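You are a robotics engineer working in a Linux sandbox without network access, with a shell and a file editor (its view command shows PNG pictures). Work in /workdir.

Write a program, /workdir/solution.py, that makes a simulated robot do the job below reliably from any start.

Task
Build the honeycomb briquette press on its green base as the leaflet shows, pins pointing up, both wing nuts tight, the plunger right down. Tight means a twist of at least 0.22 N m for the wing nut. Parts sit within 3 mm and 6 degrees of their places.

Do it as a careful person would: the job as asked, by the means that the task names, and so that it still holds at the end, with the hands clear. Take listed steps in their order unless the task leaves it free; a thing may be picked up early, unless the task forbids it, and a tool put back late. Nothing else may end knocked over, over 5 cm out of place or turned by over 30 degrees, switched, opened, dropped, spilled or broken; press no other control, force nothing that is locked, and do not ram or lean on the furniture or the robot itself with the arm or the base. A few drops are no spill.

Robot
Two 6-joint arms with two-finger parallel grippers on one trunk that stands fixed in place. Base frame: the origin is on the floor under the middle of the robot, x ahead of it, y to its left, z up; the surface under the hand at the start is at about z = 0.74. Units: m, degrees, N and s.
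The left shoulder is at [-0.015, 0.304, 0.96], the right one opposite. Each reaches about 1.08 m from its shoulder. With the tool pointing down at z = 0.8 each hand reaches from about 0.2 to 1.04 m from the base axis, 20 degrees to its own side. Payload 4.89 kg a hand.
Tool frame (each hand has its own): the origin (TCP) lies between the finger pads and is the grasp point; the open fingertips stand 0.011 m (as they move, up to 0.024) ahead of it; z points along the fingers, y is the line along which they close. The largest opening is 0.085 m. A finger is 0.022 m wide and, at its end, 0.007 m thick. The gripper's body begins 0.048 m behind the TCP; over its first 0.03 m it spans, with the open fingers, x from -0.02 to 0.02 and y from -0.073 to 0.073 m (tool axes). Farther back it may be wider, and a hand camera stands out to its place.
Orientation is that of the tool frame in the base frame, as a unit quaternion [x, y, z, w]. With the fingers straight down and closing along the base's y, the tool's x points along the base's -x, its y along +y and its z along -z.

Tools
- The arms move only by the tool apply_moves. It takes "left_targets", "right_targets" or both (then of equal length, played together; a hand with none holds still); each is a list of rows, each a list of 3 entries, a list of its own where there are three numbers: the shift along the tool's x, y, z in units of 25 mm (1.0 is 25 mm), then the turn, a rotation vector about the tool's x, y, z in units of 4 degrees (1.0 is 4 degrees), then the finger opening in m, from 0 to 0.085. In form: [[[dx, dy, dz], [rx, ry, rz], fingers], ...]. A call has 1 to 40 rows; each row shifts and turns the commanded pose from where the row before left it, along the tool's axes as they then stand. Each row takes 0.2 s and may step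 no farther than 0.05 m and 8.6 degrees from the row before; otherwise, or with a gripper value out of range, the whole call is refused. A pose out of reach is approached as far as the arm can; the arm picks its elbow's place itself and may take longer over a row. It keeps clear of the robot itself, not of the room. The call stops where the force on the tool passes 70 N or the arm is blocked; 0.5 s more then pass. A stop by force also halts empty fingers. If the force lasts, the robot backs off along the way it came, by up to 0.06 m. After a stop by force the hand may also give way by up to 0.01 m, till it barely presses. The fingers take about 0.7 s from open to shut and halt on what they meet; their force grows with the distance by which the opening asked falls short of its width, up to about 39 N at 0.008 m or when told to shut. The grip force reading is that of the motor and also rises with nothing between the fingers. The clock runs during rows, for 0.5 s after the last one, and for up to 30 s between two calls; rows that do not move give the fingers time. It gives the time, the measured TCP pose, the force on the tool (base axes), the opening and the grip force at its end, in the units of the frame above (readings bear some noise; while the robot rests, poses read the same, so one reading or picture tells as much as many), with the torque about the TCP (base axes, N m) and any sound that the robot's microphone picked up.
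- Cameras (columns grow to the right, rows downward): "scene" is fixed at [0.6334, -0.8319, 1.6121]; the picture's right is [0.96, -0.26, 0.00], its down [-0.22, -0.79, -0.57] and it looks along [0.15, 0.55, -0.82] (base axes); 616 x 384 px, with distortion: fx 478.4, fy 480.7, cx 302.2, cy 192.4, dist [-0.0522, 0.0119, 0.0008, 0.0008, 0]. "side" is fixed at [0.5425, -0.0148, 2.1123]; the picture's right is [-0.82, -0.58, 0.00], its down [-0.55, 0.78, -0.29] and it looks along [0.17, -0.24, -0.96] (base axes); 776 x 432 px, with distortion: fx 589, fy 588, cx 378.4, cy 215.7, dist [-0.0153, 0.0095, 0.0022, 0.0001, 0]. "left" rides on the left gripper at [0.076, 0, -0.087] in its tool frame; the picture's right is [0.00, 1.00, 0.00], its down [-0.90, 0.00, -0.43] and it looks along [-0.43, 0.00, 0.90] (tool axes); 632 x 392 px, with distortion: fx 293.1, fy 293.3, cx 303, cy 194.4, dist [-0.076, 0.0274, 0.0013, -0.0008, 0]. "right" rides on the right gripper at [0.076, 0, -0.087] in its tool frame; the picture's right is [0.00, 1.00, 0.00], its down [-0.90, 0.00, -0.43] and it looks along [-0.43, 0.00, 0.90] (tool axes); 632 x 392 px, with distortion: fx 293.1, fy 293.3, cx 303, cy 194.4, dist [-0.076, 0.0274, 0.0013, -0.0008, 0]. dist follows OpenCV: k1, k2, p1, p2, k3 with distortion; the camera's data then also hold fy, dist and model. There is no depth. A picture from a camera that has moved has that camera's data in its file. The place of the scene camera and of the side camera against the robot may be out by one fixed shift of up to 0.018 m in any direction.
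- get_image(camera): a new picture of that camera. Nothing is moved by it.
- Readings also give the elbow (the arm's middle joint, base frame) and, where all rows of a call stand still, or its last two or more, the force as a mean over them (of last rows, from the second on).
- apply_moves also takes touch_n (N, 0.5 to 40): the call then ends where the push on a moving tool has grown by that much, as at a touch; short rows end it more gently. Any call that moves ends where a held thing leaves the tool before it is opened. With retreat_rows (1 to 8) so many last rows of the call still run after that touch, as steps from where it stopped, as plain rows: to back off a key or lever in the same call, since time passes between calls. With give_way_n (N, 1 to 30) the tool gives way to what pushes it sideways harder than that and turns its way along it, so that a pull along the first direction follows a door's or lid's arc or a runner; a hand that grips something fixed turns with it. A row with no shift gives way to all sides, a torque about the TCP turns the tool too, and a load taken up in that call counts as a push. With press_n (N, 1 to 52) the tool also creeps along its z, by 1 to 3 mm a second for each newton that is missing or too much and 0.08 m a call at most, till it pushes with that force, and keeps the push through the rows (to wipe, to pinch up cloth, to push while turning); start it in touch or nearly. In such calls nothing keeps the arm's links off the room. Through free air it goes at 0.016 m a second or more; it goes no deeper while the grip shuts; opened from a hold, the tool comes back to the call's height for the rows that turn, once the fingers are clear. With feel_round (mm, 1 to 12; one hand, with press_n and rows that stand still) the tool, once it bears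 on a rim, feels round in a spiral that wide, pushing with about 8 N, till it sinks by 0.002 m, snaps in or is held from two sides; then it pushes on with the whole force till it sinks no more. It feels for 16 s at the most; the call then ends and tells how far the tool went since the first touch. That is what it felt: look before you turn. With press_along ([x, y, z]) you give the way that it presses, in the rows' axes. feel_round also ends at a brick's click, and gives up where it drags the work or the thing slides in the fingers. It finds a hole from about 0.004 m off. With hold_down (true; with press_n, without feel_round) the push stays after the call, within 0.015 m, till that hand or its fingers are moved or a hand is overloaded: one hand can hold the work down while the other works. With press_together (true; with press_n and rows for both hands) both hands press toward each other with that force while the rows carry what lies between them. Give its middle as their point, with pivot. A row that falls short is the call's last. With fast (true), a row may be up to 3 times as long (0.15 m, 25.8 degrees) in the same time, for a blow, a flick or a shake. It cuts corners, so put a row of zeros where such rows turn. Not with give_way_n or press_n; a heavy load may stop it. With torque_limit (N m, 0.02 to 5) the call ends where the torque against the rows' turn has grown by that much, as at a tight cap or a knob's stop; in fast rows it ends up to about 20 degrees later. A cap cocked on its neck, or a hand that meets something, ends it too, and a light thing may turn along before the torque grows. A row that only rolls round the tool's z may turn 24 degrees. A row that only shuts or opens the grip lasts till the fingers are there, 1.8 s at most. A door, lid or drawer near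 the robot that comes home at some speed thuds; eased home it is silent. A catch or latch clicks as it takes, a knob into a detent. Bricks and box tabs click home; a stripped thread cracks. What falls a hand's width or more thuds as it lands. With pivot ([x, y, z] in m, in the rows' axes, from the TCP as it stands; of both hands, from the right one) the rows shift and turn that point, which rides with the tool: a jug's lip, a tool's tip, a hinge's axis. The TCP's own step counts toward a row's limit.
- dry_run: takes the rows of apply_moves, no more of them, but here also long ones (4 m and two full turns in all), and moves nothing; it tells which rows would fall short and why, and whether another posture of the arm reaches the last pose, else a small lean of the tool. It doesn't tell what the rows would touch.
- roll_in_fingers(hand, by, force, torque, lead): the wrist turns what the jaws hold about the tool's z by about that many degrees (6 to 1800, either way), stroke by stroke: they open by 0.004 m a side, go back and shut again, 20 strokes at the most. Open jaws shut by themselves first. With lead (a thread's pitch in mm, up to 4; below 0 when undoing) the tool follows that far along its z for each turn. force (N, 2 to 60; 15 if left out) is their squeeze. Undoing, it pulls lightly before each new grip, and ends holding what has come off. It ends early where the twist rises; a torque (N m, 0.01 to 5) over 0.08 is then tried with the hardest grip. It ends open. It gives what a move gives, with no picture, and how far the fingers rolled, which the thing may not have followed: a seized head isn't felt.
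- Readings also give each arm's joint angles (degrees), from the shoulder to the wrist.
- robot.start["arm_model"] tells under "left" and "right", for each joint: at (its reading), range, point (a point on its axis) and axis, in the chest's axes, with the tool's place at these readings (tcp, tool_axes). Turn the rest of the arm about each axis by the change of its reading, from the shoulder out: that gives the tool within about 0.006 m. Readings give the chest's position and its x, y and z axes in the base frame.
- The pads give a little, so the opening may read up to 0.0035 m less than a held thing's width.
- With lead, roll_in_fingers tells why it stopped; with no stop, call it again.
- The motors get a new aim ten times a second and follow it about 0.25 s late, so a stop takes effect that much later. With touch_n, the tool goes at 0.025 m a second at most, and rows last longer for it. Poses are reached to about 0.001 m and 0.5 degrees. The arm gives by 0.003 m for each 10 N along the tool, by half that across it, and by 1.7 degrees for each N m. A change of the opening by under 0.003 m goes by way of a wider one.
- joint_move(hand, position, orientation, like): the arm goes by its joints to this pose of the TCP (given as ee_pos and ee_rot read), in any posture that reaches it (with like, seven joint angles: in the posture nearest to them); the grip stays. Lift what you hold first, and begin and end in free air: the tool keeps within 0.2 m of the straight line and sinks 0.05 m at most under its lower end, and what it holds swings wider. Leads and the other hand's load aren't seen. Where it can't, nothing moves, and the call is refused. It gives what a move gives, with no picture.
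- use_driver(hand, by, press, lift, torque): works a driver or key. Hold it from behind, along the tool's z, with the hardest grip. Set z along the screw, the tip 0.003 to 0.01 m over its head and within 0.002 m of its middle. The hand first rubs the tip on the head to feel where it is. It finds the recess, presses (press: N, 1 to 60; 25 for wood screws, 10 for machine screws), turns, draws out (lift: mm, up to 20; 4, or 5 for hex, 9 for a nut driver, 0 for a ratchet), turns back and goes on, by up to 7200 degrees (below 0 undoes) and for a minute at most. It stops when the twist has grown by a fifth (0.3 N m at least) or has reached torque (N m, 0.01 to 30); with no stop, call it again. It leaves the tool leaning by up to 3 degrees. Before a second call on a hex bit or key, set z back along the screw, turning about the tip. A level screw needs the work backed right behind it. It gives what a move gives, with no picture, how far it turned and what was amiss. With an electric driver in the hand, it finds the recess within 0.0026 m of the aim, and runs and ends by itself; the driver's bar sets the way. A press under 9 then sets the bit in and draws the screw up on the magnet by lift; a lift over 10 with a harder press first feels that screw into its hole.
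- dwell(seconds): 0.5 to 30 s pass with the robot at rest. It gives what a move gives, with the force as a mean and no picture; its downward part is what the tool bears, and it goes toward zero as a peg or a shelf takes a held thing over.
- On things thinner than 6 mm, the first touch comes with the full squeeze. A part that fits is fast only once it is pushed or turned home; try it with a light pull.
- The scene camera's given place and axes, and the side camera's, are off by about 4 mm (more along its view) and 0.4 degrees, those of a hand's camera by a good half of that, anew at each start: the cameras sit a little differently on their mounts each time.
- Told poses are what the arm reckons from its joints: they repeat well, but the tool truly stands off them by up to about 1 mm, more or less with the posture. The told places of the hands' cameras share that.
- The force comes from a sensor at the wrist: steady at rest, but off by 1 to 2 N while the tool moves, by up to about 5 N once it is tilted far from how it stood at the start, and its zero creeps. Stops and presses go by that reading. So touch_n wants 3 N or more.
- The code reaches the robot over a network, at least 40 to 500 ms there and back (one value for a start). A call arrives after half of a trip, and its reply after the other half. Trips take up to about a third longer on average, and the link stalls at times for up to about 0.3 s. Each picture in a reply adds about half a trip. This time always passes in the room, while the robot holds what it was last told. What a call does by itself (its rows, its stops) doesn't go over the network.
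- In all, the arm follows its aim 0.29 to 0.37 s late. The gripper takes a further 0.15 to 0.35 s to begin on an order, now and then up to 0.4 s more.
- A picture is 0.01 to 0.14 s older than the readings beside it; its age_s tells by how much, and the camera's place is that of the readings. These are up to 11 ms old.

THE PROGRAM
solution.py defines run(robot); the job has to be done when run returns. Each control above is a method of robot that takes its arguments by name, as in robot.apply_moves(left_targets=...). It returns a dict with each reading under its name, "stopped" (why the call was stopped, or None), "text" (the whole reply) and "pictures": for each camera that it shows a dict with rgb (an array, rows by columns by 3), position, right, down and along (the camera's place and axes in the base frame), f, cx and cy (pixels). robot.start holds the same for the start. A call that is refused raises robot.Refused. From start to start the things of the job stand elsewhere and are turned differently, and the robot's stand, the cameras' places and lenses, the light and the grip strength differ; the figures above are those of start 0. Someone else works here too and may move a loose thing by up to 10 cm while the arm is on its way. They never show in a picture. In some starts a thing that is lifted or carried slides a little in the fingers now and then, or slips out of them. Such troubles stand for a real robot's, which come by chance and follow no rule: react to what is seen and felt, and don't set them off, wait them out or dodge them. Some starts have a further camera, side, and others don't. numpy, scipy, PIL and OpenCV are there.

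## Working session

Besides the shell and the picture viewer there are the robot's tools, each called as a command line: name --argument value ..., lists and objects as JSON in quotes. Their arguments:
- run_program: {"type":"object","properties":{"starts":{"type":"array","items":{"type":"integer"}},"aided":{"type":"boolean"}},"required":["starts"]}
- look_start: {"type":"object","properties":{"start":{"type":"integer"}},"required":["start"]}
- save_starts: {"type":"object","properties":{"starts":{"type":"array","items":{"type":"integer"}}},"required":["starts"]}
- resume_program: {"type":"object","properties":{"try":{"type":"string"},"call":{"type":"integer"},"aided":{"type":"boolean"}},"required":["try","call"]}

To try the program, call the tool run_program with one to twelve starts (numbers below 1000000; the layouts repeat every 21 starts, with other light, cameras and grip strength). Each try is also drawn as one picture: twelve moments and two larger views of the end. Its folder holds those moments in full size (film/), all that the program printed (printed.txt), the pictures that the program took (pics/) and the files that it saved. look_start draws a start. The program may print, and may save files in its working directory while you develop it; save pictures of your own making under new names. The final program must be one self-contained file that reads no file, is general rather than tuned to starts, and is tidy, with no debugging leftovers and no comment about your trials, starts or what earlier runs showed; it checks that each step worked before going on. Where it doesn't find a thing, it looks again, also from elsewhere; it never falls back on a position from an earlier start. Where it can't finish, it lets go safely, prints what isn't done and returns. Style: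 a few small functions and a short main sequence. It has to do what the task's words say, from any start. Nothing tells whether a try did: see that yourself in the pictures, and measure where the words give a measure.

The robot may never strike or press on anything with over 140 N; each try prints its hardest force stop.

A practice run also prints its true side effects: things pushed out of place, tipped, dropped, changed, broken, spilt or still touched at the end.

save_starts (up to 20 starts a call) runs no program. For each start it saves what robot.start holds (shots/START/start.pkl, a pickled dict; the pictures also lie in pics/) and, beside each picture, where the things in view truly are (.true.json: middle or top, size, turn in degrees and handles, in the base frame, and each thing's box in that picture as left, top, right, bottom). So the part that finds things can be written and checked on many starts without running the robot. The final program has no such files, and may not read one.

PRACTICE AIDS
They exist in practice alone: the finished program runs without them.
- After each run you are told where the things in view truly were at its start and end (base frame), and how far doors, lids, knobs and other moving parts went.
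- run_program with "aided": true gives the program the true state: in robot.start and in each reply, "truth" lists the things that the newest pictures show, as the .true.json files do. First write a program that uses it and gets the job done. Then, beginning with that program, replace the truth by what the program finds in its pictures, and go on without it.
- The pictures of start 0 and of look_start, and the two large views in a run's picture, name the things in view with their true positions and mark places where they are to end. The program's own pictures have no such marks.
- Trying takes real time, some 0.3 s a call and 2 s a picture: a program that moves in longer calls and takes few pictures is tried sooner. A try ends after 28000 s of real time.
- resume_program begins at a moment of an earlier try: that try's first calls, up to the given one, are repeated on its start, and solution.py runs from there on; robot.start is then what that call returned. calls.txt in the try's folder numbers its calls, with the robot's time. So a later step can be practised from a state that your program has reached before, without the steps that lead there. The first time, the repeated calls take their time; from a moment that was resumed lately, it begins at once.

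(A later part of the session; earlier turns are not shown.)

```bash
cd /workdir; cat src/f_grip.py src/g_job.py
```

```text
# ---------------------------------------------------------------- gripping and placing

@dataclass
class Way:
    """How a part is held and set down."""
    tips: np.ndarray            # where the fingertips go on the part
    width: float                # of the part between them
    opening: float              # on the way to it
    release: float              # on letting go
    entry: float = 0.006        # height over its seat from which it may meet something
    slack: float = 0.005        # a touch this near to its seat means that it is in
    turns: tuple = (0, 180)     # about the part's axis, for other grasps of the same kind
    play: tuple = (0.002, 0.001, 0.001, 1, 3, 1)

    @cached_property
    def grasp(self):
        return self.tips @ pose(z=fingertip(self.width)) @ DOWN

    def around(self, place):
        return [place @ pose(yaw=turn) for turn in self.turns]


def slanted(height, yaw, lean, bite):
    """Fingertips that lean from a part's axis and pass it by bite, with the camera on either side."""
    tips = pose(z=height, yaw=yaw) @ twist([0.011 * abs(np.cos(np.radians(lean))) - bite, 0, 0, 0, lean, 0])
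    return [tips, tips @ pose(yaw=180)]


ROUND = range(0, 360, 15)
NUT_PLAY = (0.002, 0.0003, 0.0003, 0, 1, 0)
BY_EAR = Way(pose(0.066, 0, 0.001), 0.032, 0.046, 0.042, entry=0.026)
BY_SHANK = Way(pose(z=0.061), 0.012, 0.026, 0.016, entry=0.02, slack=0.013, turns=ROUND,
               play=(0.0005, 0.001, 0.0005, 1, 0.2, 0))
BY_WALL = Way(pose(0, 0.0462, 0.05), 0.004, 0.02, 0.008, entry=0.066)
BY_WINGS = Way(pose(z=0.0165), 0.0045, 0.014, 0.009, entry=0.016, slack=0.0115, play=NUT_PLAY)
BY_RIM = Way(twist([0, 0.0515, 0.018, -28, 0, 0]), 0.005, 0.02, 0.012, entry=0.012, turns=ROUND)
BY_HANDLE = Way(pose(z=0.117, yaw=90), 0.022, 0.04, 0.036, entry=0.09)
SPARE_WAYS = {
    PIN.name: [Way(tips, 0.012, 0.024, 0.015, 0.012, 0.012, ROUND, play=())
               for lean, height in [(45, 0.052), (45, 0.068), (60, 0.068), (120, 0.018), (135, 0.018),
                                    *product([90], np.linspace(0.008, 0.07, 5))]
               for tips in slanted(height, 0, lean, 0.005)]
    + [replace(BY_SHANK, tips=pose(z=0.068), opening=0.02)],
    NUT.name: [BY_WINGS, Way(pose(0.021, 0, 0.016), 0.004, 0.009, 0.012, play=NUT_PLAY),
               Way(pose(0, -0.007, 0.0155, -90), 0.037, 0.045, 0.045)]
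    + [Way(tips, 0.0365, 0.05, 0.05, 0.01, 0.008) for yaw in (70, 90, 110) for lean in (45, 60, 90)
       for tips in slanted(0.0105, yaw, lean, 0.0075)]}


def best_grasp(bench, thing, place, ways):
    """Of all these grasps on the thing at place, the easiest: its margin, its way and the place turned for it."""
    points = bench.points(thing)
    way, place = max(((way, turned) for way in ways for turned in way.around(place)),
                     key=lambda pair: bench.ease(pair[1] @ pair[0].grasp, pair[0].opening, points))
    return bench.margin(place @ way.grasp, way.opening, points), way, place


def take(bench, thing, way):
    """Looks at the thing from close by, goes to it by touch and grips it."""
    hand, part = bench.hand, thing.part
    thing.place = best_grasp(bench, thing, thing.place, [way])[2]
    log('take', part.name, untwist(thing.place), 'margin %.4f' % bench.margin(thing.place @ way.grasp, way.opening, bench.points(thing)), 'lean %.0f' % lean_of(thing.place @ way.grasp), 'way', untwist(way.tips))
    hand.opening, near = way.opening, thing.place @ way.grasp @ pose(z=-0.03)
    hand.travel(raised(near, 0.012))
    hand.settle(near)
    if not thing.fallen:
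        views = [hand.look()]
        place = fit(views, part, search(views, part, thing.place, 0.003, 3))
        log('relook', part.name, agreement(views, part, place), mm(inverse(thing.place) @ place))
        if agreement(views, part, place)[0] < 0.2:
            raise Trouble("it is no longer there")
        thing.place = place
    goal = thing.place @ way.grasp
    if not hand.move(goal, step=0.004, touch_n=8) and np.linalg.norm((goal - hand.tool)[:3, 3]) > 0.004:
        raise Trouble("the fingers met something")
    hand.fingers(0)
    if abs(hand.width - way.width) > 0.0025:
        raise Trouble("the fingers did not close on it properly")
    hand.held, thing.grip = hand.width, inverse(hand.tool) @ thing.place


def measure_grip(hand, thing, way):
    """Sees how the thing sits in the fingers now: it may have slid."""
    views, part = [hand.look()], replace(thing.part, sunk=0)
    places = [fit(views, part, raised(hand.tool @ thing.grip, -slide), way.play, hand.tool)
              for slide in (0, 0.004, 0.008, 0.012)]
    scores = np.array([agreement(views, part, place)[0] for place in places]) - [0, 0.12, 0.12, 0.12]
    log('in hand', part.name, np.round(scores, 2), mm(inverse(hand.tool) @ places[np.argmax(scores)] @ inverse(thing.grip)), 'w', hand.width, 'grip', untwist(thing.grip).round(5).tolist())
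    thing.grip = inverse(hand.tool) @ places[scores.argmax()]


def lower(hand, thing, way, seat):
    """Lowers the held thing by touch, feeling round where it bears on a rim; tells whether it went in."""
    goal = seat @ inverse(thing.grip)
    free = all(hand.move(raised(goal, way.entry + gap), step=0.002, touch_n=6) for gap in (0.012, 0.008, 0.004))
    for _ in range(3):
        left = hand.aim[2, 3] - goal[2, 3] + 0.008
        if free:
            hand.move(raised(hand.aim, -left), step=max(left / 35, 0.001), touch_n=6)
        log('lowered', mm(inverse(seat) @ hand.tool @ thing.grip), hand.force, hand.torque)
        if (hand.tool @ thing.grip)[2, 3] - seat[2, 3] < way.slack:
            return True
        hand.follow([hand.aim] * 3, press_n=8, feel_round=3, press_along=list(-hand.tool[2, :3]))
        log('felt', mm(inverse(seat) @ hand.tool @ thing.grip), hand.force)
        free = hand.move(raised(pose(*(hand.tool @ thing.grip - seat)[:3, 3]) @ goal, 0.003))
    return False


def set_down(bench, thing, way, seats):
    """Carries the held thing to the easiest of the seats and lowers it there."""
    hand = bench.hand
    seat = bench.easiest(thing, seats, inverse(thing.grip), way.release)
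    hand.rise(0.015, step=0.005)
    for _ in range(3):
        hand.go(*bench.route(thing, raised(seat, way.entry + 0.016) @ inverse(thing.grip)))
        if way.play:
            measure_grip(hand, thing, way)
        if lower(hand, thing, way, seat):
            thing.place, thing.grip = seat, None
            return
    raise Trouble("it does not go in")


def let_go(hand, way):
    hand.fingers(way.release)
    hand.move(hand.aim @ pose(z=-0.05), step=0.01)


def check(hand, thing):
    """Sees whether the thing stands where it was put, by its upper part."""
    views, part = [hand.look()], replace(thing.part, sunk=max(thing.part.surface[:, 2].max() - 0.05, -1e-3))
    place = fit(views, part, thing.place, ANY_WAY)
    log('placed', part.name, agreement(views, part, place), mm(inverse(thing.place) @ place))
    shift = np.linalg.norm(apply(place, part.middle) - apply(thing.place, part.middle))
    thing.lost = agreement(views, part, place)[0] < 0.2 or shift > 0.004


def back_off(bench, thing, way):
    """Puts back what is still held, or at least sets it on something, and takes the hand away."""
    hand = bench.hand
    with suppress(Trouble):
        if thing.grip is not None and hand.held:
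            set_down(bench, thing, way, [thing.place])
    with suppress(Trouble):
        if thing.grip is not None and hand.held:
            hand.rise(-0.15, step=0.004, touch_n=6)
    if thing.grip is None:
        thing.give_up_place()
    else:
        thing.place, thing.grip, thing.lost = hand.tool @ thing.grip, None, True
        log('LOST', thing.part.name, untwist(thing.place))
        hand.clear = max(hand.clear, apply(thing.place, thing.part.surface)[:, 2].max())
    let_go(hand, way)


def bring(bench, thing, way, seats, finish=None):
    """One attempt to bring the thing to one of the seats."""
    try:
        take(bench, thing, way)
        if not finish or apart(thing.place, seats[0]) > 0.004:
            set_down(bench, thing, way, seats)
        thing.grip = None
        if finish:
            finish(bench, thing, seats[0])
    except Trouble as trouble:
        log('TROUBLE', thing.part.name, trouble)
        print(f"{thing.part.name}: {trouble}")
        back_off(bench, thing, way)
        return False
    let_go(bench.hand, way)
    check(bench.hand, thing)
    return not thing.lost


# ---------------------------------------------------------------- what has fallen or is hemmed in

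def standing_ways(thing):
    return [way for way in SPARE_WAYS[thing.part.name] if lean_of(way.grasp) < 62]


def free_seat(bench, thing, way, stance, next_ways):
    """The nearest place on the table where the thing can be set down in this stance, and then be gripped
    again in one of the next ways, even with the barrel on the base."""
    def room_at(seat):
        least = min(0.006, gaps.query(apply(seat, body)[:, :2])[0].min() - 0.008)
        for ways in ([replace(way, turns=(0,))], next_ways):
            if least > best[0]:
                least = min(least, max(bench.margin(place @ way.grasp, way.opening, points)
                                       for way in ways for place in way.around(seat)))
        return least
    body, best = thing.part.surface, (-1, None)
    points = np.vstack([bench.points(thing), apply(raised(bench.base, 0.006), BARREL.solid)])
    gaps = cKDTree(points[:, :2])
    stance = pose(*-apply(stance, body)[:, :2].mean(0), -apply(stance, body)[:, 2].min()) @ stance
    spots = [bench.table @ pose(*spot) for spot in square_grid(0.16, 0.02).reshape(-1, 2) if np.hypot(*spot) < 0.165]
    for spot, yaw in product(sorted(spots, key=lambda spot: apart(spot, thing.place)), ROUND[::2]):
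        seat = spot @ pose(yaw=yaw) @ stance
        best = best_of([best, (room_at(seat), seat)])
        if best[0] >= 0.006:
            break
    log('free seat', best[0], untwist(best[1]))
    return best[1]


def look_down(bench, end):
    """A picture from right above the end of a lying pin, as near as there is room."""
    points = bench.points(None)
    for height, turn in product(np.arange(0.04, 0.2, 0.015), (0, -90, 90)):
        tool = within_reach(pose(*end[:3, 3], heading(end[:3, 2]) + turn) @ pose(0.066, 0, height) @ DOWN)
        if bench.margin(tool, 0.06, points) > -1e-4 and room(tool, 0.06, points) > 0.008:
            break
    bench.hand.opening = 0.06
    bench.hand.travel(tool)
    return bench.hand.look()


def sight_pin(bench, pin):
    """Looks down on both ends of a lying pin to correct its pose; tells whether it is plain which is the tip."""
    scores, lead = [], 0
    for end in (END_FOR_END, np.eye(4)):
        score, place, better = match_pin(look_down(bench, pin.place @ end), pin.place, 6)
        log('sight %.2f %+.3f' % (score, better), mm(inverse(pin.place) @ place))
        scores, lead = scores + [score], lead + better
        if score > 0.25:
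            pin.place = place
    if max(scores) < 0.13:
        pin.give_up_place()
    if lead < 0:
        pin.place = pin.place @ END_FOR_END
    return abs(lead) > 0.05 and min(scores) > 0.25


def shove(bench, thing):
    """Pushes a thing that no grasp fits toward the open with shut fingers."""
    hand, points, body = bench.hand, bench.points(thing), apply(thing.place, thing.part.surface)
    foot = body[:, 2].min()
    gaps = cKDTree(points[points[:, 2] > foot + 0.004, :2])
    options = []
    for bearing in heading(thing.place[:3, 2]) + np.array(ROUND):
        frame = pose(*body[:, :2].mean(0), foot + 0.002 + fingertip(0), bearing)
        rear = apply(inverse(frame), body)[:, 0].min()
        ahead = [gaps.query((body + step * frame[:3, 0])[:, :2])[0] for step in (0.015, 0.03, 0.05)]
        for side, yaw in product((-0.007, 0, 0.007), (-90, 90)):
            path = [frame @ pose(rear + step, side, 0, yaw) @ DOWN for step in (-0.02, 0, 0.02, 0.042)]
            margin = min([bench.margin(tool, 0, points) for tool in path] + [np.min(ahead)])
            options.append((10 * min(margin, 0.001) + ahead[-1].clip(0, 0.02).mean() - abs(side) / 10, margin, path))
    _, margin, path = best_of(options)
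    log('shove', thing.part.name, margin, untwist(path[0]), untwist(path[-1]))
    thing.give_up_place()
    if margin < -0.005:
        return
    hand.opening = 0
    hand.travel(raised(path[0], 0.03))
    if hand.move(path[0], step=0.004, touch_n=6):
        hand.move(path[-1], step=0.004, touch_n=6)
    hand.go(raised(hand.aim, 0.05))


def fetch_out(bench, thing, usual):
    """One step toward having the thing stand where the usual grasp fits: it is stood up there, or else
    laid down where it can be stood up, or else pushed."""
    sure = sight_pin(bench, thing) if thing.part is PIN and 50 < tilt_of(thing.place) < 130 else True
    if thing.lost:
        return
    if thing.failures([thing.place])[0] % 3 == 2:
        return shove(bench, thing)
    margin, way, _ = best_grasp(bench, thing, thing.place, standing_ways(thing))
    if margin > -0.001:
        stands = bring(bench, thing, way, [free_seat(bench, thing, way, np.eye(4), [usual])])
        if stands and not sure and match_pin(bench.hand.look(), thing.place)[2] < -0.01:
            thing.place = thing.place @ END_FOR_END
        return
    margin, way, stance = best_grasp(bench, thing, thing.place, SPARE_WAYS[thing.part.name])
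    if margin < -0.002 or not thing.fallen:
        return shove(bench, thing)
    if thing.part is PIN:
        stance = min((twist([0, 0, 0, 0, lean, 0]) for lean in (90, -90)), key=lambda at: lean_of(at @ way.grasp))
    next_ways = [replace(standing, turns=(0, 180)) for standing in standing_ways(thing)]
    bring(bench, thing, way, [free_seat(bench, thing, way, stance, next_ways)])


# ---------------------------------------------------------------- fitting a part

def seated(thing, seats):
    offs = [inverse(seat) @ thing.place for seat in seats]
    return any(np.linalg.norm(off[:3, 3]) < 0.003 and tilt_of(off) < 6
               and (not thing.part.period or abs(wrap(yaw_of(off), thing.part.period)) < 6) for off in offs)


def install(bench, thing, way, seats, finish=None, others=()):
    """Brings the thing to one of the seats, starting over where that goes wrong. It may stay in one of the others."""
    for _ in range(30):
        bench.locate(thing, [seats[0], *others])
        if seated(thing, [*seats, *others]) and not finish:
            return
        there = apart(thing.place, seats[0]) < 0.004
        awkward = thing.fallen or not there and best_grasp(bench, thing, thing.place, [way])[0] < -0.002
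        if awkward and thing.part.name in SPARE_WAYS:
            fetch_out(bench, thing, way)
        elif thing.fallen:
            raise Trouble(f"the {thing.part.name} has fallen over")
        elif bring(bench, thing, way, seats, finish):
            return
    raise Trouble(f"the {thing.part.name} could not be set in place")


def press_down(bench, thing, spot):
    """Presses on a spot of a part with shut fingers, stirring if it hangs; tells whether it is right down."""
    hand, points = bench.hand, bench.points(thing)
    goal = max((spot @ pose(z=fingertip(0), yaw=yaw) @ DOWN for yaw in (-90, 90)),
               key=lambda tool: bench.ease(tool, 0, points))
    hand.opening = 0
    hand.travel(raised(goal, 0.014))
    hand.move(raised(goal, -0.004), step=0.001, touch_n=5)
    for radius in (0.001, 0.002, 0.003, 0):
        height = (hand.tool - goal)[2, 3]
        log('press', thing.part.name, '%.1f' % (1e3 * height), hand.force)
        if height < 0.0012 or not radius:
            break
        hand.follow([hand.aim @ pose(*polar(radius, angle)) for angle in range(0, 720, 45)] + [hand.aim], press_n=8)
    hand.go(raised(goal, 0.03))
    return abs(height) < 0.0018


def install_flush(bench, thing, way, height, spot):
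    """Sets a part on the base at this height and makes sure by touch that it is down at both ends."""
    seats = way.around(raised(bench.base, height))
    for _ in range(4):
        install(bench, thing, way, seats)
        if all([press_down(bench, thing, seat @ spot) for seat in seats]):
            return
        bring(bench, thing, way, seats)
    raise Trouble(f"the {thing.part.name} does not go right down")

# ---------------------------------------------------------------- the wing nuts

PITCH = 0.00125
TIGHT = 0.45                    # N m, as read while turning
NUT_SEAT = 0.011                # on the barrel's ear, over the base


def half_turn(hand, axis):
    """Turns the nut on, to half a turn past axis; tells whether it came tight on the way."""
    idle, start = hand.torque[2], wrap(yaw_of(inverse(axis) @ hand.aim) - 75) + 75
    helix = [axis @ pose(z=PITCH * angle / 360, yaw=angle) for angle in np.linspace(start, 180, 14)[1:]]
    if hand.follow(helix, loaded=True, torque_limit=0.25) and hand.torque[2] - idle < 0.2:
        return False
    for _ in range(12):
        hand.follow([hand.aim @ pose(yaw=turn) for turn in (1.5, 3)], loaded=True)
        if hand.torque[2] - idle > TIGHT:
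            return True
    raise Trouble("the nut neither runs freely nor comes tight")


def regrip(hand, axis):
    """Opens, rises over the wings, turns back and grips the nut again."""
    hand.opening, hand.held = BY_WINGS.release, 0.0
    up = raised(axis, 0.013)
    back = [up @ pose(yaw=angle) for angle in [180, *range(180, -1, -20), 0]]
    hand.follow([hand.aim] * 4 + back + [raised(axis, 0.006), axis])
    hand.fingers(0)
    if abs(hand.width - BY_WINGS.width) > 0.002 or hand.tool[2, 3] - axis[2, 3] > 0.003:
        raise Trouble("the fingers missed the wings")


def screw_down(bench, nut, seat):
    """Screws the held nut down its stud till it is tight. The fingertips stay above the stud."""
    hand, home = bench.hand, seat @ BY_WINGS.grasp
    axis = pose(*(hand.aim - home)[:3, 3]) @ home
    for _ in range(24):
        start = hand.tool
        if half_turn(hand, axis):
            log('tight', _, 'dz %.1f' % (1e3 * (hand.tool - home)[2, 3]))
            nut.place = pose(*seat[:3, 3], heading(-hand.tool[:3, 0]))
            if (hand.tool - home)[2, 3] > 0.003:
                raise Trouble("the nut binds before it is down")
            return
        if inverse(axis)[0] @ start[:, 0] > 0.9:
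            axis[:2, 3] = (start[:2, 3] + hand.tool[:2, 3]) / 2
        axis[2, 3] = max(axis[2, 3] - PITCH / 2, home[2, 3] + 0.0008)
        regrip(hand, axis)
    raise Trouble("the nut does not come tight")


def stud_seat(bench, side):
    """A nut's seat, turned so that the wrist has half a turn ahead of it."""
    spot = apply(bench.base, [side * STUD, 0, NUT_SEAT])
    return pose(*spot, heading(spot - SHOULDER) + 40)


# ---------------------------------------------------------------- the job

def room_for(way, place, points):
    """The gap that the best of these grasps leaves to the points."""
    return max(room(turned @ way.grasp, way.opening, points) for turned in way.around(place))


def clear_nuts(bench):
    """Moves a nut outward if the base, or later the barrel, would keep the hand from it."""
    press = apply(bench.base, np.vstack([BASE.solid, BARREL.solid + [0, 0, 0.006]]))
    for nut in bench.nuts:
        for _ in range(6):
            bench.locate(nut)
            if not nut.fallen and room_for(BY_WINGS, nut.place, press) > 0.004:
                break
            fetch_out(bench, nut, BY_WINGS)


def clear_plunger(bench, spot):
    """Moves the plunger to spot if the hand would meet it at the nuts."""
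    bench.locate(bench.plunger)
    points = apply(bench.plunger.place, PLUNGER.solid)
    places = [stud_seat(bench, side) @ pose(yaw=yaw) for side in (-1, 1) for yaw in ROUND]
    gap = min([room(place @ BY_WINGS.grasp, BY_WINGS.opening, points) for place in places]
              + [room_for(BY_WINGS, nut.place, points) for nut in bench.nuts])
    log('plunger gap', gap)
    if gap < 0.008:
        bearing = heading(spot[:3, 3] - bench.base[:3, 3])
        install(bench, bench.plunger, BY_HANDLE, BY_HANDLE.around(pose(*spot[:3, 3], bearing)))


def pin_seats(bench):
    """For each hole, from the far side toward the rack, the seats at which the camera has a free view."""
    rack = pose(*np.mean([pin.place[:3, 3] for pin in bench.pins], axis=0))
    holes = sorted((bench.base @ pose(*hole[:2], -0.014) for hole in HOLES), key=lambda hole: -apart(hole, rack))
    return [sorted((hole @ pose(yaw=yaw) for yaw in ROUND[::4]), key=lambda seat: apart(seat @ pose(-0.08), rack))[:2]
            for hole in holes]


def fit_plate(bench):
    clear_nuts(bench)
    install_flush(bench, bench.plate, BY_EAR, 0, pose(0.064, 0, 0.006))


def fit_pins(bench):
    bench.review()
    holes = pin_seats(bench)
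    for _ in range(3):
        for pin in sorted(bench.pins, key=lambda pin: apart(pin.place, bench.base)):
            empty = [seats for seats in holes if not any(seated(other, seats) for other in bench.pins)]
            if not any(seated(pin, seats) for seats in holes):
                install(bench, pin, BY_SHANK, empty[0], others=[seats[0] for seats in empty[1:]])
        bench.review()
        if all(any(seated(pin, seats) for pin in bench.pins) for seats in holes):
            return
    raise Trouble("the pins do not stay in their holes")


def fit_barrel(bench):
    vacated = bench.barrel.place
    install_flush(bench, bench.barrel, BY_WALL, 0.006, pose(0.0465, 0, 0.07))
    clear_plunger(bench, vacated)


def fit_nuts(bench):
    for nut, side in zip(sorted(bench.nuts, key=lambda nut: apart(nut.place, stud_seat(bench, 1))), (1, -1)):
        install(bench, nut, BY_WINGS, [stud_seat(bench, side)], screw_down)


def fit_collar(bench):
    install(bench, bench.collar, BY_RIM, BY_RIM.around(raised(bench.base, 0.066)))


def fit_plunger(bench):
    install_flush(bench, bench.plunger, BY_HANDLE, 0.006, pose(0, 0.02, 0.143))


def run(robot):
    steps = {"lifting plate": fit_plate, "pins": fit_pins, "barrel": fit_barrel,
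             "wing nuts": fit_nuts, "collar": fit_collar, "plunger": fit_plunger}
    hand = Hand(robot)
    try:
        bench = Bench(hand)
        for name in list(steps):
            steps[name](bench)
            del steps[name]
    except (Trouble, robot.Refused) as trouble:
        log('GIVE UP', trouble)
        print(f"Stopped: {trouble}. Not fitted: {', '.join(steps)}.")
    hand.rise(0.1)
```

```bash
cd /workdir; cat dev_tail.py x5.py x5a.py show.py
```

```text
# ---- development wrapper
import pickle, traceback, os
np.set_printoptions(precision=4, suppress=True, linewidth=200)
_LOG = []
def log(*a):
    _LOG.append(' '.join(str(x) for x in a))
def mm(T):
    d = untwist(T); return '[%.1f %.1f %.1f | %.1f %.1f %.1f]' % (*(d[:3] * 1e3), *d[3:])
class _Spy:
    def __init__(s, r): s.Refused = r.Refused; s.r = r; s.start = r.start; s.n = 0; s.last = r.start
    def __getattr__(s, name):
        f = getattr(s.r, name)
        def g(**k):
            s.n += 1
            out = f(**k)
            if name == 'get_image':
                pic = out['pictures'][k['camera']]; L = s.last
                pickle.dump(dict(pic=pic, p=L['right_ee_pos'], q=L['right_ee_rot'], w=L['right_gripper_width'], mount=_H[0].mount if _H else None), open('p%03d.pkl' % s.n, 'wb'))
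                log('  #%d picture' % s.n)
            elif name == 'dry_run': log('  #%d dry' % s.n, out['text'][:200])
            else:
                s.last = out
                o = {a: b for a, b in k.items() if a != 'right_targets'}
                extra = [l for l in out['text'].split('\n') if not l.startswith(('left', 'right', 'chest', 'time'))]
                log('  #%d' % s.n, name[:5], len(k.get('right_targets', [])), o or '', 't%.1f' % out['time'], out['right_ee_pos'], 'F', out['right_force'], 'T', out['right_ft_torque'], 'w', out['right_gripper_width'], out['right_gripper_force'], 'q6', out['right_joint angles'][-1], ' '.join(extra).replace('the force on the tool changed by as much as was asked; the commanded pose now lies on the row\'s line, as far along as the tool got', 'TOUCH')[:400])
            return out
        return g
_H = []
_init = Hand.__init__
def _init2(self, robot): _init(self, robot); _H.append(self)
Hand.__init__ = _init2
_run = run
def run(robot):
    try: _run(_Spy(robot))
    except Exception:
        log(traceback.format_exc()); print(traceback.format_exc()[-600:])
    finally: open('log.txt', 'w').write('\n'.join(_LOG) + '\n')


# ---- experiment: let go mid-carry
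_set_down, _N, _R = set_down, {}, []
def set_down(bench, thing, way, seats):
    hand = bench.hand
    if not _R: _R.append(np.random.default_rng(int(abs(hand.robot.start['left_ee_pos'][1]) * 1e6 + bench.base[0, 3] * 1e7)))
    key = thing.part.name
    if getattr(thing, 'seen', False) or seats[0][2, 3] < bench.table[2, 3] + 0.004: return _set_down(bench, thing, way, seats)
    thing.seen = True; _N[key] = _N.get(key, -1) + 1
    if _N[key] not in DROPS.get(key, ()): return _set_down(bench, thing, way, seats)
    share = _R[0].uniform(0.3, 1.0)
    seat = bench.easiest(thing, seats, inverse(thing.grip), way.release)
    hand.rise(0.015, step=0.005)
    path = [hand.aim]
    for g in bench.route(thing, raised(seat, way.entry + 0.016) @ inverse(thing.grip)): path += between(path[-1], g, 0.03)
    k = int(share * (len(path) - 1))
    path = path + path[-1:] * 4
    steps = [untwist(inverse(a) @ b) for a, b in zip(path, path[1:])]
    rows = [[list(s[:3] / 0.025), list(s[3:] / 4), 0 if i < k - 1 else way.width + 0.012] for i, s in enumerate(steps)][:k + 4]
    hand.note(hand.robot.apply_moves(right_targets=rows[:40])); hand.aim = hand.tool; hand.held = 0
    log('DROPPED', key, share, untwist(hand.tool @ thing.grip))
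    raise Trouble('dropped on purpose')
DROPS = {'pin': (0, 2, 4, 6)}
def fit_barrel(bench): raise Trouble('end of experiment')
def clear_nuts(bench): pass
import sys,pickle,cv2,numpy as np
from off import tile
d=sys.argv[1]; ims=[]
for n in sys.argv[2:]:
    im=pickle.load(open(f'/workdir/runs/{d}/p%03d.pkl'%int(n),'rb'))['pic']['rgb'][:,:,::-1]
    im=(255*(im/255.)**0.75).astype(np.uint8).copy(); cv2.putText(im,n,(4,16),0,0.6,(0,255,255),1); ims.append(im)
tile(ims,'/workdir/v/a.png',min(3,len(ims)),632,392)
```

```bash
cd /workdir; for s in 20 21 22 23 24 25 26 27; do echo "== $s"; grep -n -E 'TROUBLE|tight|GIVE|LOST' runs/020_start$s/log.txt | cut -c1-120; tail -1 runs/020_start$s/log.txt | cut -c1-60; done
```

```text
== 20
384:tight 12 dz 0.9
449:tight 12 dz 1.8
  #397 apply 5  t902.6 [0.8255, -0.3888, 1.0651] F [-0.1, -0
== 21
379:tight 12 dz 0.9
445:tight 12 dz 1.5
  #389 apply 5  t893.5 [0.8273, -0.3886, 1.065] F [0.1, -0.1
== 22
380:tight 12 dz 3.2
381:TROUBLE wing nut the nut binds before it is down
428:TROUBLE wing nut it slipped out of the fingers
483:tight 0 dz 0.6
495:TROUBLE wing nut it is no longer there
522:TROUBLE wing nut it is no longer there
566:TROUBLE wing nut it is no longer there
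610:TROUBLE wing nut it is no longer there
671:TROUBLE wing nut the fingers met something
808:tight 12 dz 2.3
  #712 apply 5  t2087.4 [0.8619, -0.3532, 1.0651] F [0.5, 0.
== 23
384:tight 12 dz 2.3
450:tight 12 dz 1.8
463:TROUBLE collar the fingers met something
491:TROUBLE collar the fingers met something
520:TROUBLE collar the fingers did not close on it properly
549:TROUBLE collar the fingers did not close on it properly
578:TROUBLE collar the fingers did not close on it properly
  #548 apply 5  t1463.7 [0.8281, -0.3893, 1.065] F [0.9, 0.9
== 24
381:tight 12 dz 3.1
382:TROUBLE wing nut the nut binds before it is down
429:TROUBLE wing nut it slipped out of the fingers
496:tight 0 dz -0.1
508:TROUBLE wing nut it is no longer there
590:tight 12 dz 1.3
603:TROUBLE collar the fingers met something
631:TROUBLE collar the fingers met something
660:TROUBLE collar the fingers did not close on it properly
689:TROUBLE collar the fingers did not close on it properly
718:TROUBLE collar the fingers did not close on it properly
  #640 apply 5  t1724.0 [0.8273, -0.3895, 1.0646] F [-0.7, 0
== 25
361:tight 12 dz 1.2
426:tight 12 dz 0.9
  #374 apply 5  t958.0 [0.8264, -0.3876, 1.065] F [-0.3, 0.1
== 26
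331:TROUBLE plunger it is no longer there
437:tight 12 dz 2.8
505:tight 12 dz 1.5
  #435 apply 5  t1000.6 [0.8626, -0.3533, 1.0663] F [-0.3, 0
== 27
370:tight 12 dz 1.1
436:tight 12 dz 1.3
  #395 apply 5  t1015.9 [0.8277, -0.3899, 1.0665] F [-0.7, 0
```

```bash
cd /workdir; sed -n 305,432p runs/020_start22/log.txt | sed -E 's/ +/ /g; s/\[ /[/g' | cut -c1-210
```

```text
lowered [-0.7 -1.3 3.6 | -0.0 0.2 -0.2] [-1. 0.5 -4.8] [0.08 0.01 0.02]
 #224 apply 2 t567.5 [0.816, -0.3074, 0.8457] F [0.1, 0.8, -0.5] T [-0.09, 0.02, 0.01] w 0.0081 0.0 q6 -46.5 
 #225 apply 7 t570.0 [0.8154, -0.3069, 0.8948] F [-0.5, 0.8, -0.2] T [-0.13, -0.05, 0.01] w 0.0081 0.2 q6 -46.4 
 #226 picture
placed barrel [0.8107] [-0.1 -0.4 -0.8 | -0.1 -0.1 0.0]
 #227 apply 16 t575.0 [0.8807, -0.3057, 0.8761] F [-0.5, 0.8, 0.4] T [-0.1, -0.07, 0.01] w 0.0 20.1 q6 43.3 
 #228 apply 20 {'touch_n': 5} t580.2 [0.8809, -0.3056, 0.8617] F [-0.1, 0.3, 1.2] T [-0.05, -0.02, -0.01] w 0.0 19.7 q6 43.8 stopped in row 20 (right hand): TOUCH
press barrel -0.1 [-0.1 0.3 1.2]
 #229 apply 3 t581.9 [0.881, -0.3061, 0.8919] F [-0.3, 0.6, -0.1] T [-0.07, -0.03, 0.01] w 0.0 20.2 q6 43.8 
 #230 apply 9 t584.8 [0.8152, -0.3721, 0.8758] F [0.2, -0.1, 0.4] T [0.02, 0.01, 0.01] w 0.0 20.0 q6 38.6 
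 #231 apply 20 {'touch_n': 5} t590.0 [0.815, -0.3721, 0.8615] F [-0.1, 0.3, 0.6] T [-0.04, -0.04, 0.04] w 0.0 20.3 q6 38.6 stopped in row 20 (right hand): TOUCH
press barrel -0.3 [-0.1 0.3 0.6]
 #232 apply 3 t591.6 [0.8157, -0.3722, 0.8917] F [0.2, 0.4, 0.2] T [-0.07, 0.03, 0.0] w 0.0 20.7 q6 38.6 
plunger gap 0.016631808444249094
take wing nut [0.9471 -0.3816 0.7422 0. 0. 14.9633] margin 0.0105 lean 0 way [0. 0. 0.0165 0. 0. 0. ]
 #233 apply 15 t595.8 [0.947, -0.382, 0.8241] F [-0.1, 0.3, 0.6] T [-0.04, -0.03, 0.02] w 0.014 0.1 q6 -21.0 
 #234 apply 2 t597.3 [0.9469, -0.3819, 0.8203] F [-0.7, 0.6, 0.0] T [-0.07, -0.1, 0.03] w 0.014 0.2 q6 -21.0 
 #235 apply 2 t598.8 [0.9471, -0.3819, 0.8166] F [-0.6, 0.2, 0.6] T [-0.03, -0.07, 0.02] w 0.014 0.0 q6 -21.5 
 #236 apply 2 t600.3 [0.9471, -0.382, 0.8127] F [0.4, 0.3, 0.7] T [-0.04, 0.04, 0.02] w 0.014 0.0 q6 -21.5 
 #237 picture
relook wing nut [0.5514] [-1.9 0.8 0.0 | 0.0 0.0 -0.8]
 #238 apply 9 {'touch_n': 8} t604.0 [0.9458, -0.3816, 0.7824] F [-0.1, -0.3, 0.5] T [0.04, -0.04, 0.03] w 0.014 0.1 q6 -20.5 
 #239 apply 2 t605.9 [0.9458, -0.3817, 0.7823] F [0.1, -0.1, 0.3] T [0.01, 0.0, 0.02] w 0.0045 22.0 q6 -20.5 
easiest wing nut [0.9104 -0.277 0.7731 0. 0. 49.5486] margin 0.0015 roll 49
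 #240 apply 5 t608.0 [0.9459, -0.3817, 0.7974] F [0.2, 0.7, -0.8] T [-0.08, 0.03, 0.03] w 0.0045 22.3 q6 -20.5 
route wing nut foot 0.803 6
 #241 apply 9 t610.9 [0.9107, -0.2768, 0.8453] F [-0.1, -0.3, -0.3] T [0.03, -0.02, 0.01] w 0.0045 21.7 q6 -48.9 
 #242 picture
in hand wing nut [0.47 0.38 0.17 0.12] [-0.1 -0.2 0.0 | -0.0 -0.1 0.0] w 0.0045 grip [0.00055, 0.00041, 0.04005, -0.08257, 179.90029, 0.20081]
 #243 apply 3 {'touch_n': 6} t613.4 [0.9107, -0.2767, 0.841] F [0.0, -0.2, -0.1] T [0.03, -0.01, 0.02] w 0.0045 22.0 q6 -48.8 
 #244 apply 4 {'touch_n': 6} t615.3 [0.9109, -0.2765, 0.8376] F [0.4, 0.9, -0.2] T [-0.12, 0.05, -0.02] w 0.0045 22.6 q6 -48.8 
 #245 apply 4 {'touch_n': 6} t617.1 [0.9108, -0.2767, 0.8332] F [-0.5, 0.8, 0.1] T [-0.11, -0.07, 0.0] w 0.0045 21.7 q6 -48.8 
 #246 apply 30 {'touch_n': 6} t620.5 [0.9102, -0.2774, 0.8232] F [-0.3, -0.2, 0.4] T [-0.01, -0.02, 0.02] w 0.0045 22.0 q6 -48.9 stopped in row 11 (right hand): TOUCH
lowered [-0.9 -0.0 10.0 | -0.2 -0.1 -0.1] [-0.3 -0.2 0.4] [-0.01 -0.02 0.02]
 #247 apply 13 {'torque_limit': 0.25} t624.1 [0.9113, -0.2765, 0.8225] F [3.9, 0.4, -2.2] T [0.01, -0.07, 0.05] w 0.0045 22.5 q6 131.1 
 #248 apply 18 t629.2 [0.9113, -0.2763, 0.8237] F [-0.2, 0.4, -0.3] T [-0.05, -0.04, 0.0] w 0.0101 0.0 q6 -49.0 
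 #249 apply 2 t631.3 [0.9115, -0.2763, 0.8237] F [0.1, 0.0, 0.2] T [-0.06, -0.09, 0.01] w 0.0045 22.0 q6 -49.0 
 #250 apply 13 {'torque_limit': 0.25} t635.0 [0.9106, -0.2773, 0.8229] F [-2.9, -3.5, 3.1] T [-0.02, -0.08, 0.05] w 0.0045 22.2 q6 131.2 
 #251 apply 18 t640.1 [0.911, -0.2764, 0.8224] F [0.2, -0.5, 0.3] T [0.07, 0.01, 0.02] w 0.0101 0.0 q6 -49.1 
 #252 apply 2 t642.0 [0.9112, -0.2765, 0.8226] F [0.9, -0.4, 0.2] T [-0.01, 0.04, 0.03] w 0.0045 21.9 q6 -49.1 
 #253 apply 13 {'torque_limit': 0.25} t645.7 [0.9106, -0.2772, 0.8218] F [-2.7, -3.5, 0.4] T [0.01, -0.05, 0.07] w 0.0045 22.2 q6 131.1 
 #254 apply 18 t650.8 [0.9113, -0.2761, 0.8228] F [0.0, 0.5, 0.5] T [-0.05, -0.02, 0.03] w 0.0101 0.1 q6 -48.8 
 #255 apply 2 t652.6 [0.9115, -0.2762, 0.8226] F [1.2, -0.2, -0.1] T [-0.08, -0.02, 0.01] w 0.0045 21.4 q6 -48.8 
 #256 apply 13 {'torque_limit': 0.25} t656.5 [0.9104, -0.2774, 0.8219] F [-3.1, -1.7, 2.4] T [-0.06, 0.09, 0.05] w 0.0045 21.9 q6 131.2 
 #257 apply 18 t661.5 [0.9111, -0.2766, 0.8212] F [-0.2, -0.4, 0.7] T [0.04, -0.01, 0.01] w 0.0101 0.0 q6 -48.9 
 #258 apply 2 t663.5 [0.9111, -0.2765, 0.8212] F [-0.3, 0.2, 0.9] T [0.03, 0.06, 0.02] w 0.0045 21.8 q6 -48.9 
 #259 apply 13 {'torque_limit': 0.25} t667.1 [0.9104, -0.2769, 0.8207] F [0.1, 0.0, 1.1] T [-0.07, 0.06, 0.04] w 0.0045 22.3 q6 131.1 
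 #260 apply 18 t671.8 [0.9102, -0.2765, 0.8207] F [0.1, 0.0, 0.5] T [0.01, 0.02, 0.01] w 0.0101 0.0 q6 -48.5 
 #261 apply 2 t673.7 [0.9104, -0.2768, 0.8208] F [2.0, -1.1, 0.5] T [-0.03, 0.01, -0.02] w 0.0045 22.1 q6 -48.5 
 #262 apply 13 {'torque_limit': 0.25} t677.4 [0.9109, -0.2764, 0.8202] F [0.6, 0.9, -0.3] T [-0.14, 0.02, 0.06] w 0.0045 22.5 q6 131.0 
 #263 apply 18 t682.1 [0.9108, -0.2763, 0.8207] F [0.4, -0.3, 1.1] T [0.06, 0.05, 0.03] w 0.0101 0.0 q6 -49.1 
 #264 apply 2 t684.0 [0.9111, -0.2765, 0.8207] F [1.1, -0.4, 0.7] T [-0.11, -0.06, 0.02] w 0.0045 22.4 q6 -49.1 
 #265 apply 13 {'torque_limit': 0.25} t687.6 [0.9106, -0.2769, 0.8203] F [0.2, -0.8, 2.8] T [0.0, 0.07, 0.04] w 0.0045 21.9 q6 131.3 
 #266 apply 18 t692.3 [0.9107, -0.2765, 0.8196] F [0.3, 0.3, 0.9] T [-0.05, 0.04, 0.0] w 0.0101 0.2 q6 -48.8 
 #267 apply 2 t694.1 [0.9109, -0.2767, 0.8196] F [1.0, 0.1, 0.4] T [-0.1, 0.0, 0.02] w 0.0045 21.6 q6 -48.8 
 #268 apply 13 {'torque_limit': 0.25} t697.9 [0.9107, -0.277, 0.819] F [-0.4, -0.1, 0.5] T [0.02, -0.04, 0.03] w 0.0045 22.5 q6 131.3 
 #269 apply 18 t702.6 [0.9108, -0.2768, 0.8189] F [-0.5, -0.1, 0.7] T [0.04, -0.07, 0.0] w 0.0101 0.2 q6 -48.7 
 #270 apply 2 t704.6 [0.9108, -0.2768, 0.8188] F [0.0, -0.2, 0.4] T [0.01, -0.03, 0.03] w 0.0045 22.2 q6 -49.2 
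 #271 apply 13 {'torque_limit': 0.25} t708.4 [0.9107, -0.2769, 0.8182] F [0.6, 0.4, 0.9] T [-0.05, 0.11, 0.07] w 0.0045 21.8 q6 130.9 
 #272 apply 18 t713.0 [0.9107, -0.277, 0.8185] F [0.7, -0.3, 0.0] T [0.06, 0.11, 0.0] w 0.0101 0.1 q6 -48.9 
 #273 apply 2 t714.7 [0.9106, -0.2769, 0.8186] F [0.0, 0.3, 0.1] T [0.02, 0.06, -0.01] w 0.0045 22.1 q6 -48.8 
 #274 apply 13 {'torque_limit': 0.25} t718.4 [0.9107, -0.277, 0.8179] F [-0.2, 0.4, 1.0] T [-0.06, -0.03, 0.04] w 0.0045 22.2 q6 130.9 
 #275 apply 18 t723.1 [0.9108, -0.2769, 0.8178] F [0.3, -0.4, 0.5] T [0.06, 0.07, 0.01] w 0.0101 0.0 q6 -49.0 
 #276 apply 2 t725.0 [0.9108, -0.2769, 0.8178] F [0.5, -0.8, 0.8] T [0.1, 0.07, 0.02] w 0.0045 22.0 q6 -49.0 
 #277 apply 13 {'torque_limit': 0.25} t728.6 [0.9108, -0.2771, 0.8172] F [-1.0, -0.9, 0.7] T [0.14, -0.1, 0.02] w 0.0045 22.0 q6 131.3 
 #278 apply 18 t733.3 [0.9107, -0.2768, 0.8173] F [-0.2, 0.7, 0.4] T [-0.08, -0.02, 0.0] w 0.0101 0.0 q6 -49.0 
 #279 apply 2 t735.2 [0.9108, -0.277, 0.8173] F [-0.2, 0.0, 0.7] T [-0.01, -0.03, 0.01] w 0.0045 21.5 q6 -49.0 
 #280 apply 13 {'torque_limit': 0.25} t738.9 [0.9107, -0.2768, 0.8164] F [0.0, 0.3, 0.0] T [-0.05, -0.03, 0.1] w 0.0045 21.9 q6 131.2 
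 #281 apply 18 t743.7 [0.9105, -0.2765, 0.8168] F [0.1, 0.5, 0.6] T [-0.07, 0.0, 0.01] w 0.0101 0.1 q6 -48.8 
 #282 apply 2 t745.8 [0.9107, -0.2768, 0.8168] F [0.4, -0.5, 1.2] T [-0.06, -0.12, 0.05] w 0.0045 22.0 q6 -48.9 
 #283 apply 13 {'torque_limit': 0.25} t747.5 [0.9107, -0.2768, 0.8167] F [0.2, 0.1, 0.5] T [-0.03, 0.0, -0.28] w 0.0045 22.4 q6 -23.1 stopped in row 4 (right hand): the torque grew by the amount asked; the comm
 #284 apply 2 t749.0 [0.9107, -0.2767, 0.8167] F [-0.5, 0.2, -0.6] T [0.03, -0.21, 0.44] w 0.0048 22.0 q6 -21.4 
 #285 apply 2 t750.6 [0.9107, -0.2767, 0.8167] F [-0.6, -0.1, 1.1] T [-0.04, 0.07, 0.49] w 0.0048 21.6 q6 -18.6 
 #286 apply 2 t752.1 [0.9107, -0.2767, 0.8167] F [-0.1, -0.3, -0.2] T [-0.01, -0.01, 0.46] w 0.0056 23.1 q6 -15.6 
 #287 apply 2 t753.6 [0.9108, -0.2767, 0.8167] F [-0.7, -0.1, 0.7] T [0.03, -0.03, 0.51] w 0.0064 24.0 q6 -12.7 
tight 12 dz 3.2
TROUBLE wing nut the nut binds before it is down
 #288 apply 2 t755.7 [0.9108, -0.2767, 0.8167] F [0.1, 0.2, 0.4] T [-0.03, 0.02, 0.01] w 0.0101 0.0 q6 -11.7 
 #289 apply 6 t758.0 [0.9107, -0.2767, 0.8666] F [-0.2, 0.6, 0.2] T [-0.05, -0.02, -0.01] w 0.0101 0.1 q6 -11.7 
 #290 apply 15 t762.1 [0.8773, -0.3681, 1.0125] F [-0.5, 0.3, 0.2] T [-0.03, -0.04, 0.03] w 0.0851 0.0 q6 38.6 
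 #291 picture
 #292 apply 15 t767.0 [0.8199, -0.3675, 1.0126] F [0.7, -0.2, 0.2] T [0.03, 0.1, 0.01] w 0.0851 0.0 q6 128.7 
 #293 picture
 #294 apply 7 t770.3 [0.848, -0.3392, 0.9254] F [0.7, 0.5, -0.3] T [-0.07, 0.11, 0.01] w 0.0851 0.1 q6 130.9 
 #295 picture
 #296 apply 15 t775.1 [0.8486, -0.3388, 0.9257] F [-0.5, 0.5, 0.3] T [-0.07, -0.07, 0.0] w 0.0851 0.1 q6 41.3 
 #297 picture
 #298 apply 15 t780.0 [0.8485, -0.3392, 0.9246] F [0.0, -0.5, -0.1] T [0.06, 0.03, 0.0] w 0.0851 0.0 q6 -48.9 
 #299 picture
 #300 apply 15 t784.9 [0.8486, -0.3391, 0.9247] F [-0.2, 0.3, -0.1] T [-0.03, 0.0, 0.0] w 0.0851 0.1 q6 -138.7 
 #301 picture
 #302 apply 7 t788.1 [0.8208, -0.3111, 1.0118] F [0.2, 0.0, -0.2] T [0.02, 0.04, 0.02] w 0.0851 0.0 q6 -136.7 
 #303 picture
 #304 apply 15 t793.0 [0.8771, -0.3108, 1.0121] F [0.3, -0.1, -0.7] T [0.03, 0.04, 0.04] w 0.0851 0.0 q6 -46.8 
 #305 picture
spot wing nut [0.46 0.45 0.42 0.37] 0.46 [0.9092 -0.277 0.7735 -12.052 -1.0989 -161.5118] tilt 8 -> [0.9104 -0.277 0.7731 0. 0. 17.7967]
 #306 apply 12 t817.7 [0.9213, -0.2939, 1.0024] F [-0.3, 0.3, 0.2] T [-0.02, -0.03, 0.01] w 0.0851 0.1 q6 24.5 
 #307 picture
 #308 apply 15 t822.6 [0.8936, -0.3132, 1.0119] F [-0.1, 0.1, 0.1] T [0.02, 0.0, 0.01] w 0.0851 0.0 q6 112.9 
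 #309 picture
 #310 apply 7 t825.8 [0.9111, -0.2769, 0.9251] F [-0.4, -0.1, 0.0] T [0.03, -0.04, 0.02] w 0.0851 0.0 q6 115.4 
 #311 picture
 #312 apply 15 t830.7 [0.9103, -0.2774, 0.9253] F [0.6, 0.3, 0.4] T [-0.03, 0.11, 0.01] w 0.0851 0.1 q6 25.7 
 #313 picture
 #314 apply 15 t835.5 [0.9103, -0.2772, 0.9254] F [0.0, 0.3, 0.1] T [-0.05, 0.0, 0.0] w 0.0851 0.1 q6 -64.4 
 #315 picture
 #316 apply 15 t840.5 [0.9102, -0.2772, 0.9257] F [0.0, 0.3, 0.4] T [-0.04, 0.0, 0.0] w 0.0851 0.2 q6 -154.3 
 #317 picture
 #318 apply 7 t843.8 [0.8739, -0.2601, 1.0123] F [0.4, 0.1, 0.2] T [0.0, 0.06, 0.01] w 0.0851 0.0 q6 -153.0 
 #319 picture
 #320 apply 15 t848.6 [0.9114, -0.2423, 1.007] F [-0.3, 0.1, -0.3] T [-0.01, -0.06, -0.01] w 0.0851 0.1 q6 -62.2 
 #321 picture
spot wing nut [0.55 0.54 0.52 0.4 ] 0.52 [0.9095 -0.2764 0.7744 -6.5548 1.6978 -162.3268] tilt 5 -> [0.9102 -0.2768 0.7771 0. 0. 19.3352]
take wing nut [0.9102 -0.2768 0.7771 0. 0. 19.3352] margin 0.0058 lean 0 way [0. 0. 0.0165 0. 0. 0. ]
 #322 apply 11 t872.6 [0.9096, -0.2771, 0.8593] F [-0.1, 0.3, 0.3] T [-0.04, -0.03, 0.0] w 0.0137 0.1 q6 -18.7 
 #323 apply 2 t874.1 [0.9105, -0.2767, 0.8554] F [0.5, -0.3, 0.0] T [0.05, 0.08, 0.04] w 0.0137 0.0 q6 -18.7 
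 #324 apply 2 t875.7 [0.9108, -0.2766, 0.8514] F [-0.3, 0.0, -0.4] T [-0.01, -0.04, 0.03] w 0.0137 0.0 q6 -18.8 
 #325 apply 2 t877.1 [0.9098, -0.277, 0.8475] F [0.5, 0.9, -0.4] T [-0.13, 0.08, 0.0] w 0.0137 0.1 q6 -18.8 
 #326 picture
relook wing nut [0.506] [-1.3 -0.4 0.0 | 0.0 0.0 -1.2]
 #327 apply 9 {'touch_n': 8} t880.8 [0.9096, -0.2773, 0.8178] F [-0.1, 0.1, -0.2] T [-0.01, 0.01, 0.02] w 0.0137 0.0 q6 -17.7 
 #328 apply 2 t882.7 [0.9095, -0.277, 0.8179] F [-0.4, 2.0, -0.4] T [-0.04, 0.05, 0.03] w 0.0045 22.1 q6 -17.7 
 #329 apply 13 {'torque_limit': 0.25} t885.0 [0.9125, -0.2801, 0.8202] F [3.0, 3.3, 0.9] T [0.11, -0.05, -0.03] w 0.0 20.2 q6 16.4 stopped in row 5 (right hand): the held thing left the tool; the commanded pose
TROUBLE wing nut it slipped out of the fingers
 #330 apply 2 t886.6 [0.912, -0.2823, 0.8207] F [0.9, -1.1, 2.2] T [-0.09, 0.06, -0.03] w 0.0095 0.0 q6 16.4 
 #331 apply 7 t889.1 [0.9116, -0.2808, 0.869] F [-0.2, 0.1, -0.3] T [-0.02, -0.06, 0.01] w 0.0101 0.0 q6 16.4 
 #332 apply 11 t892.4 [0.8772, -0.3682, 1.0124] F [0.3, -0.2, -0.3] T [0.06, 0.06, 0.0] w 0.0848 0.0 q6 38.9 
 #333 picture
```

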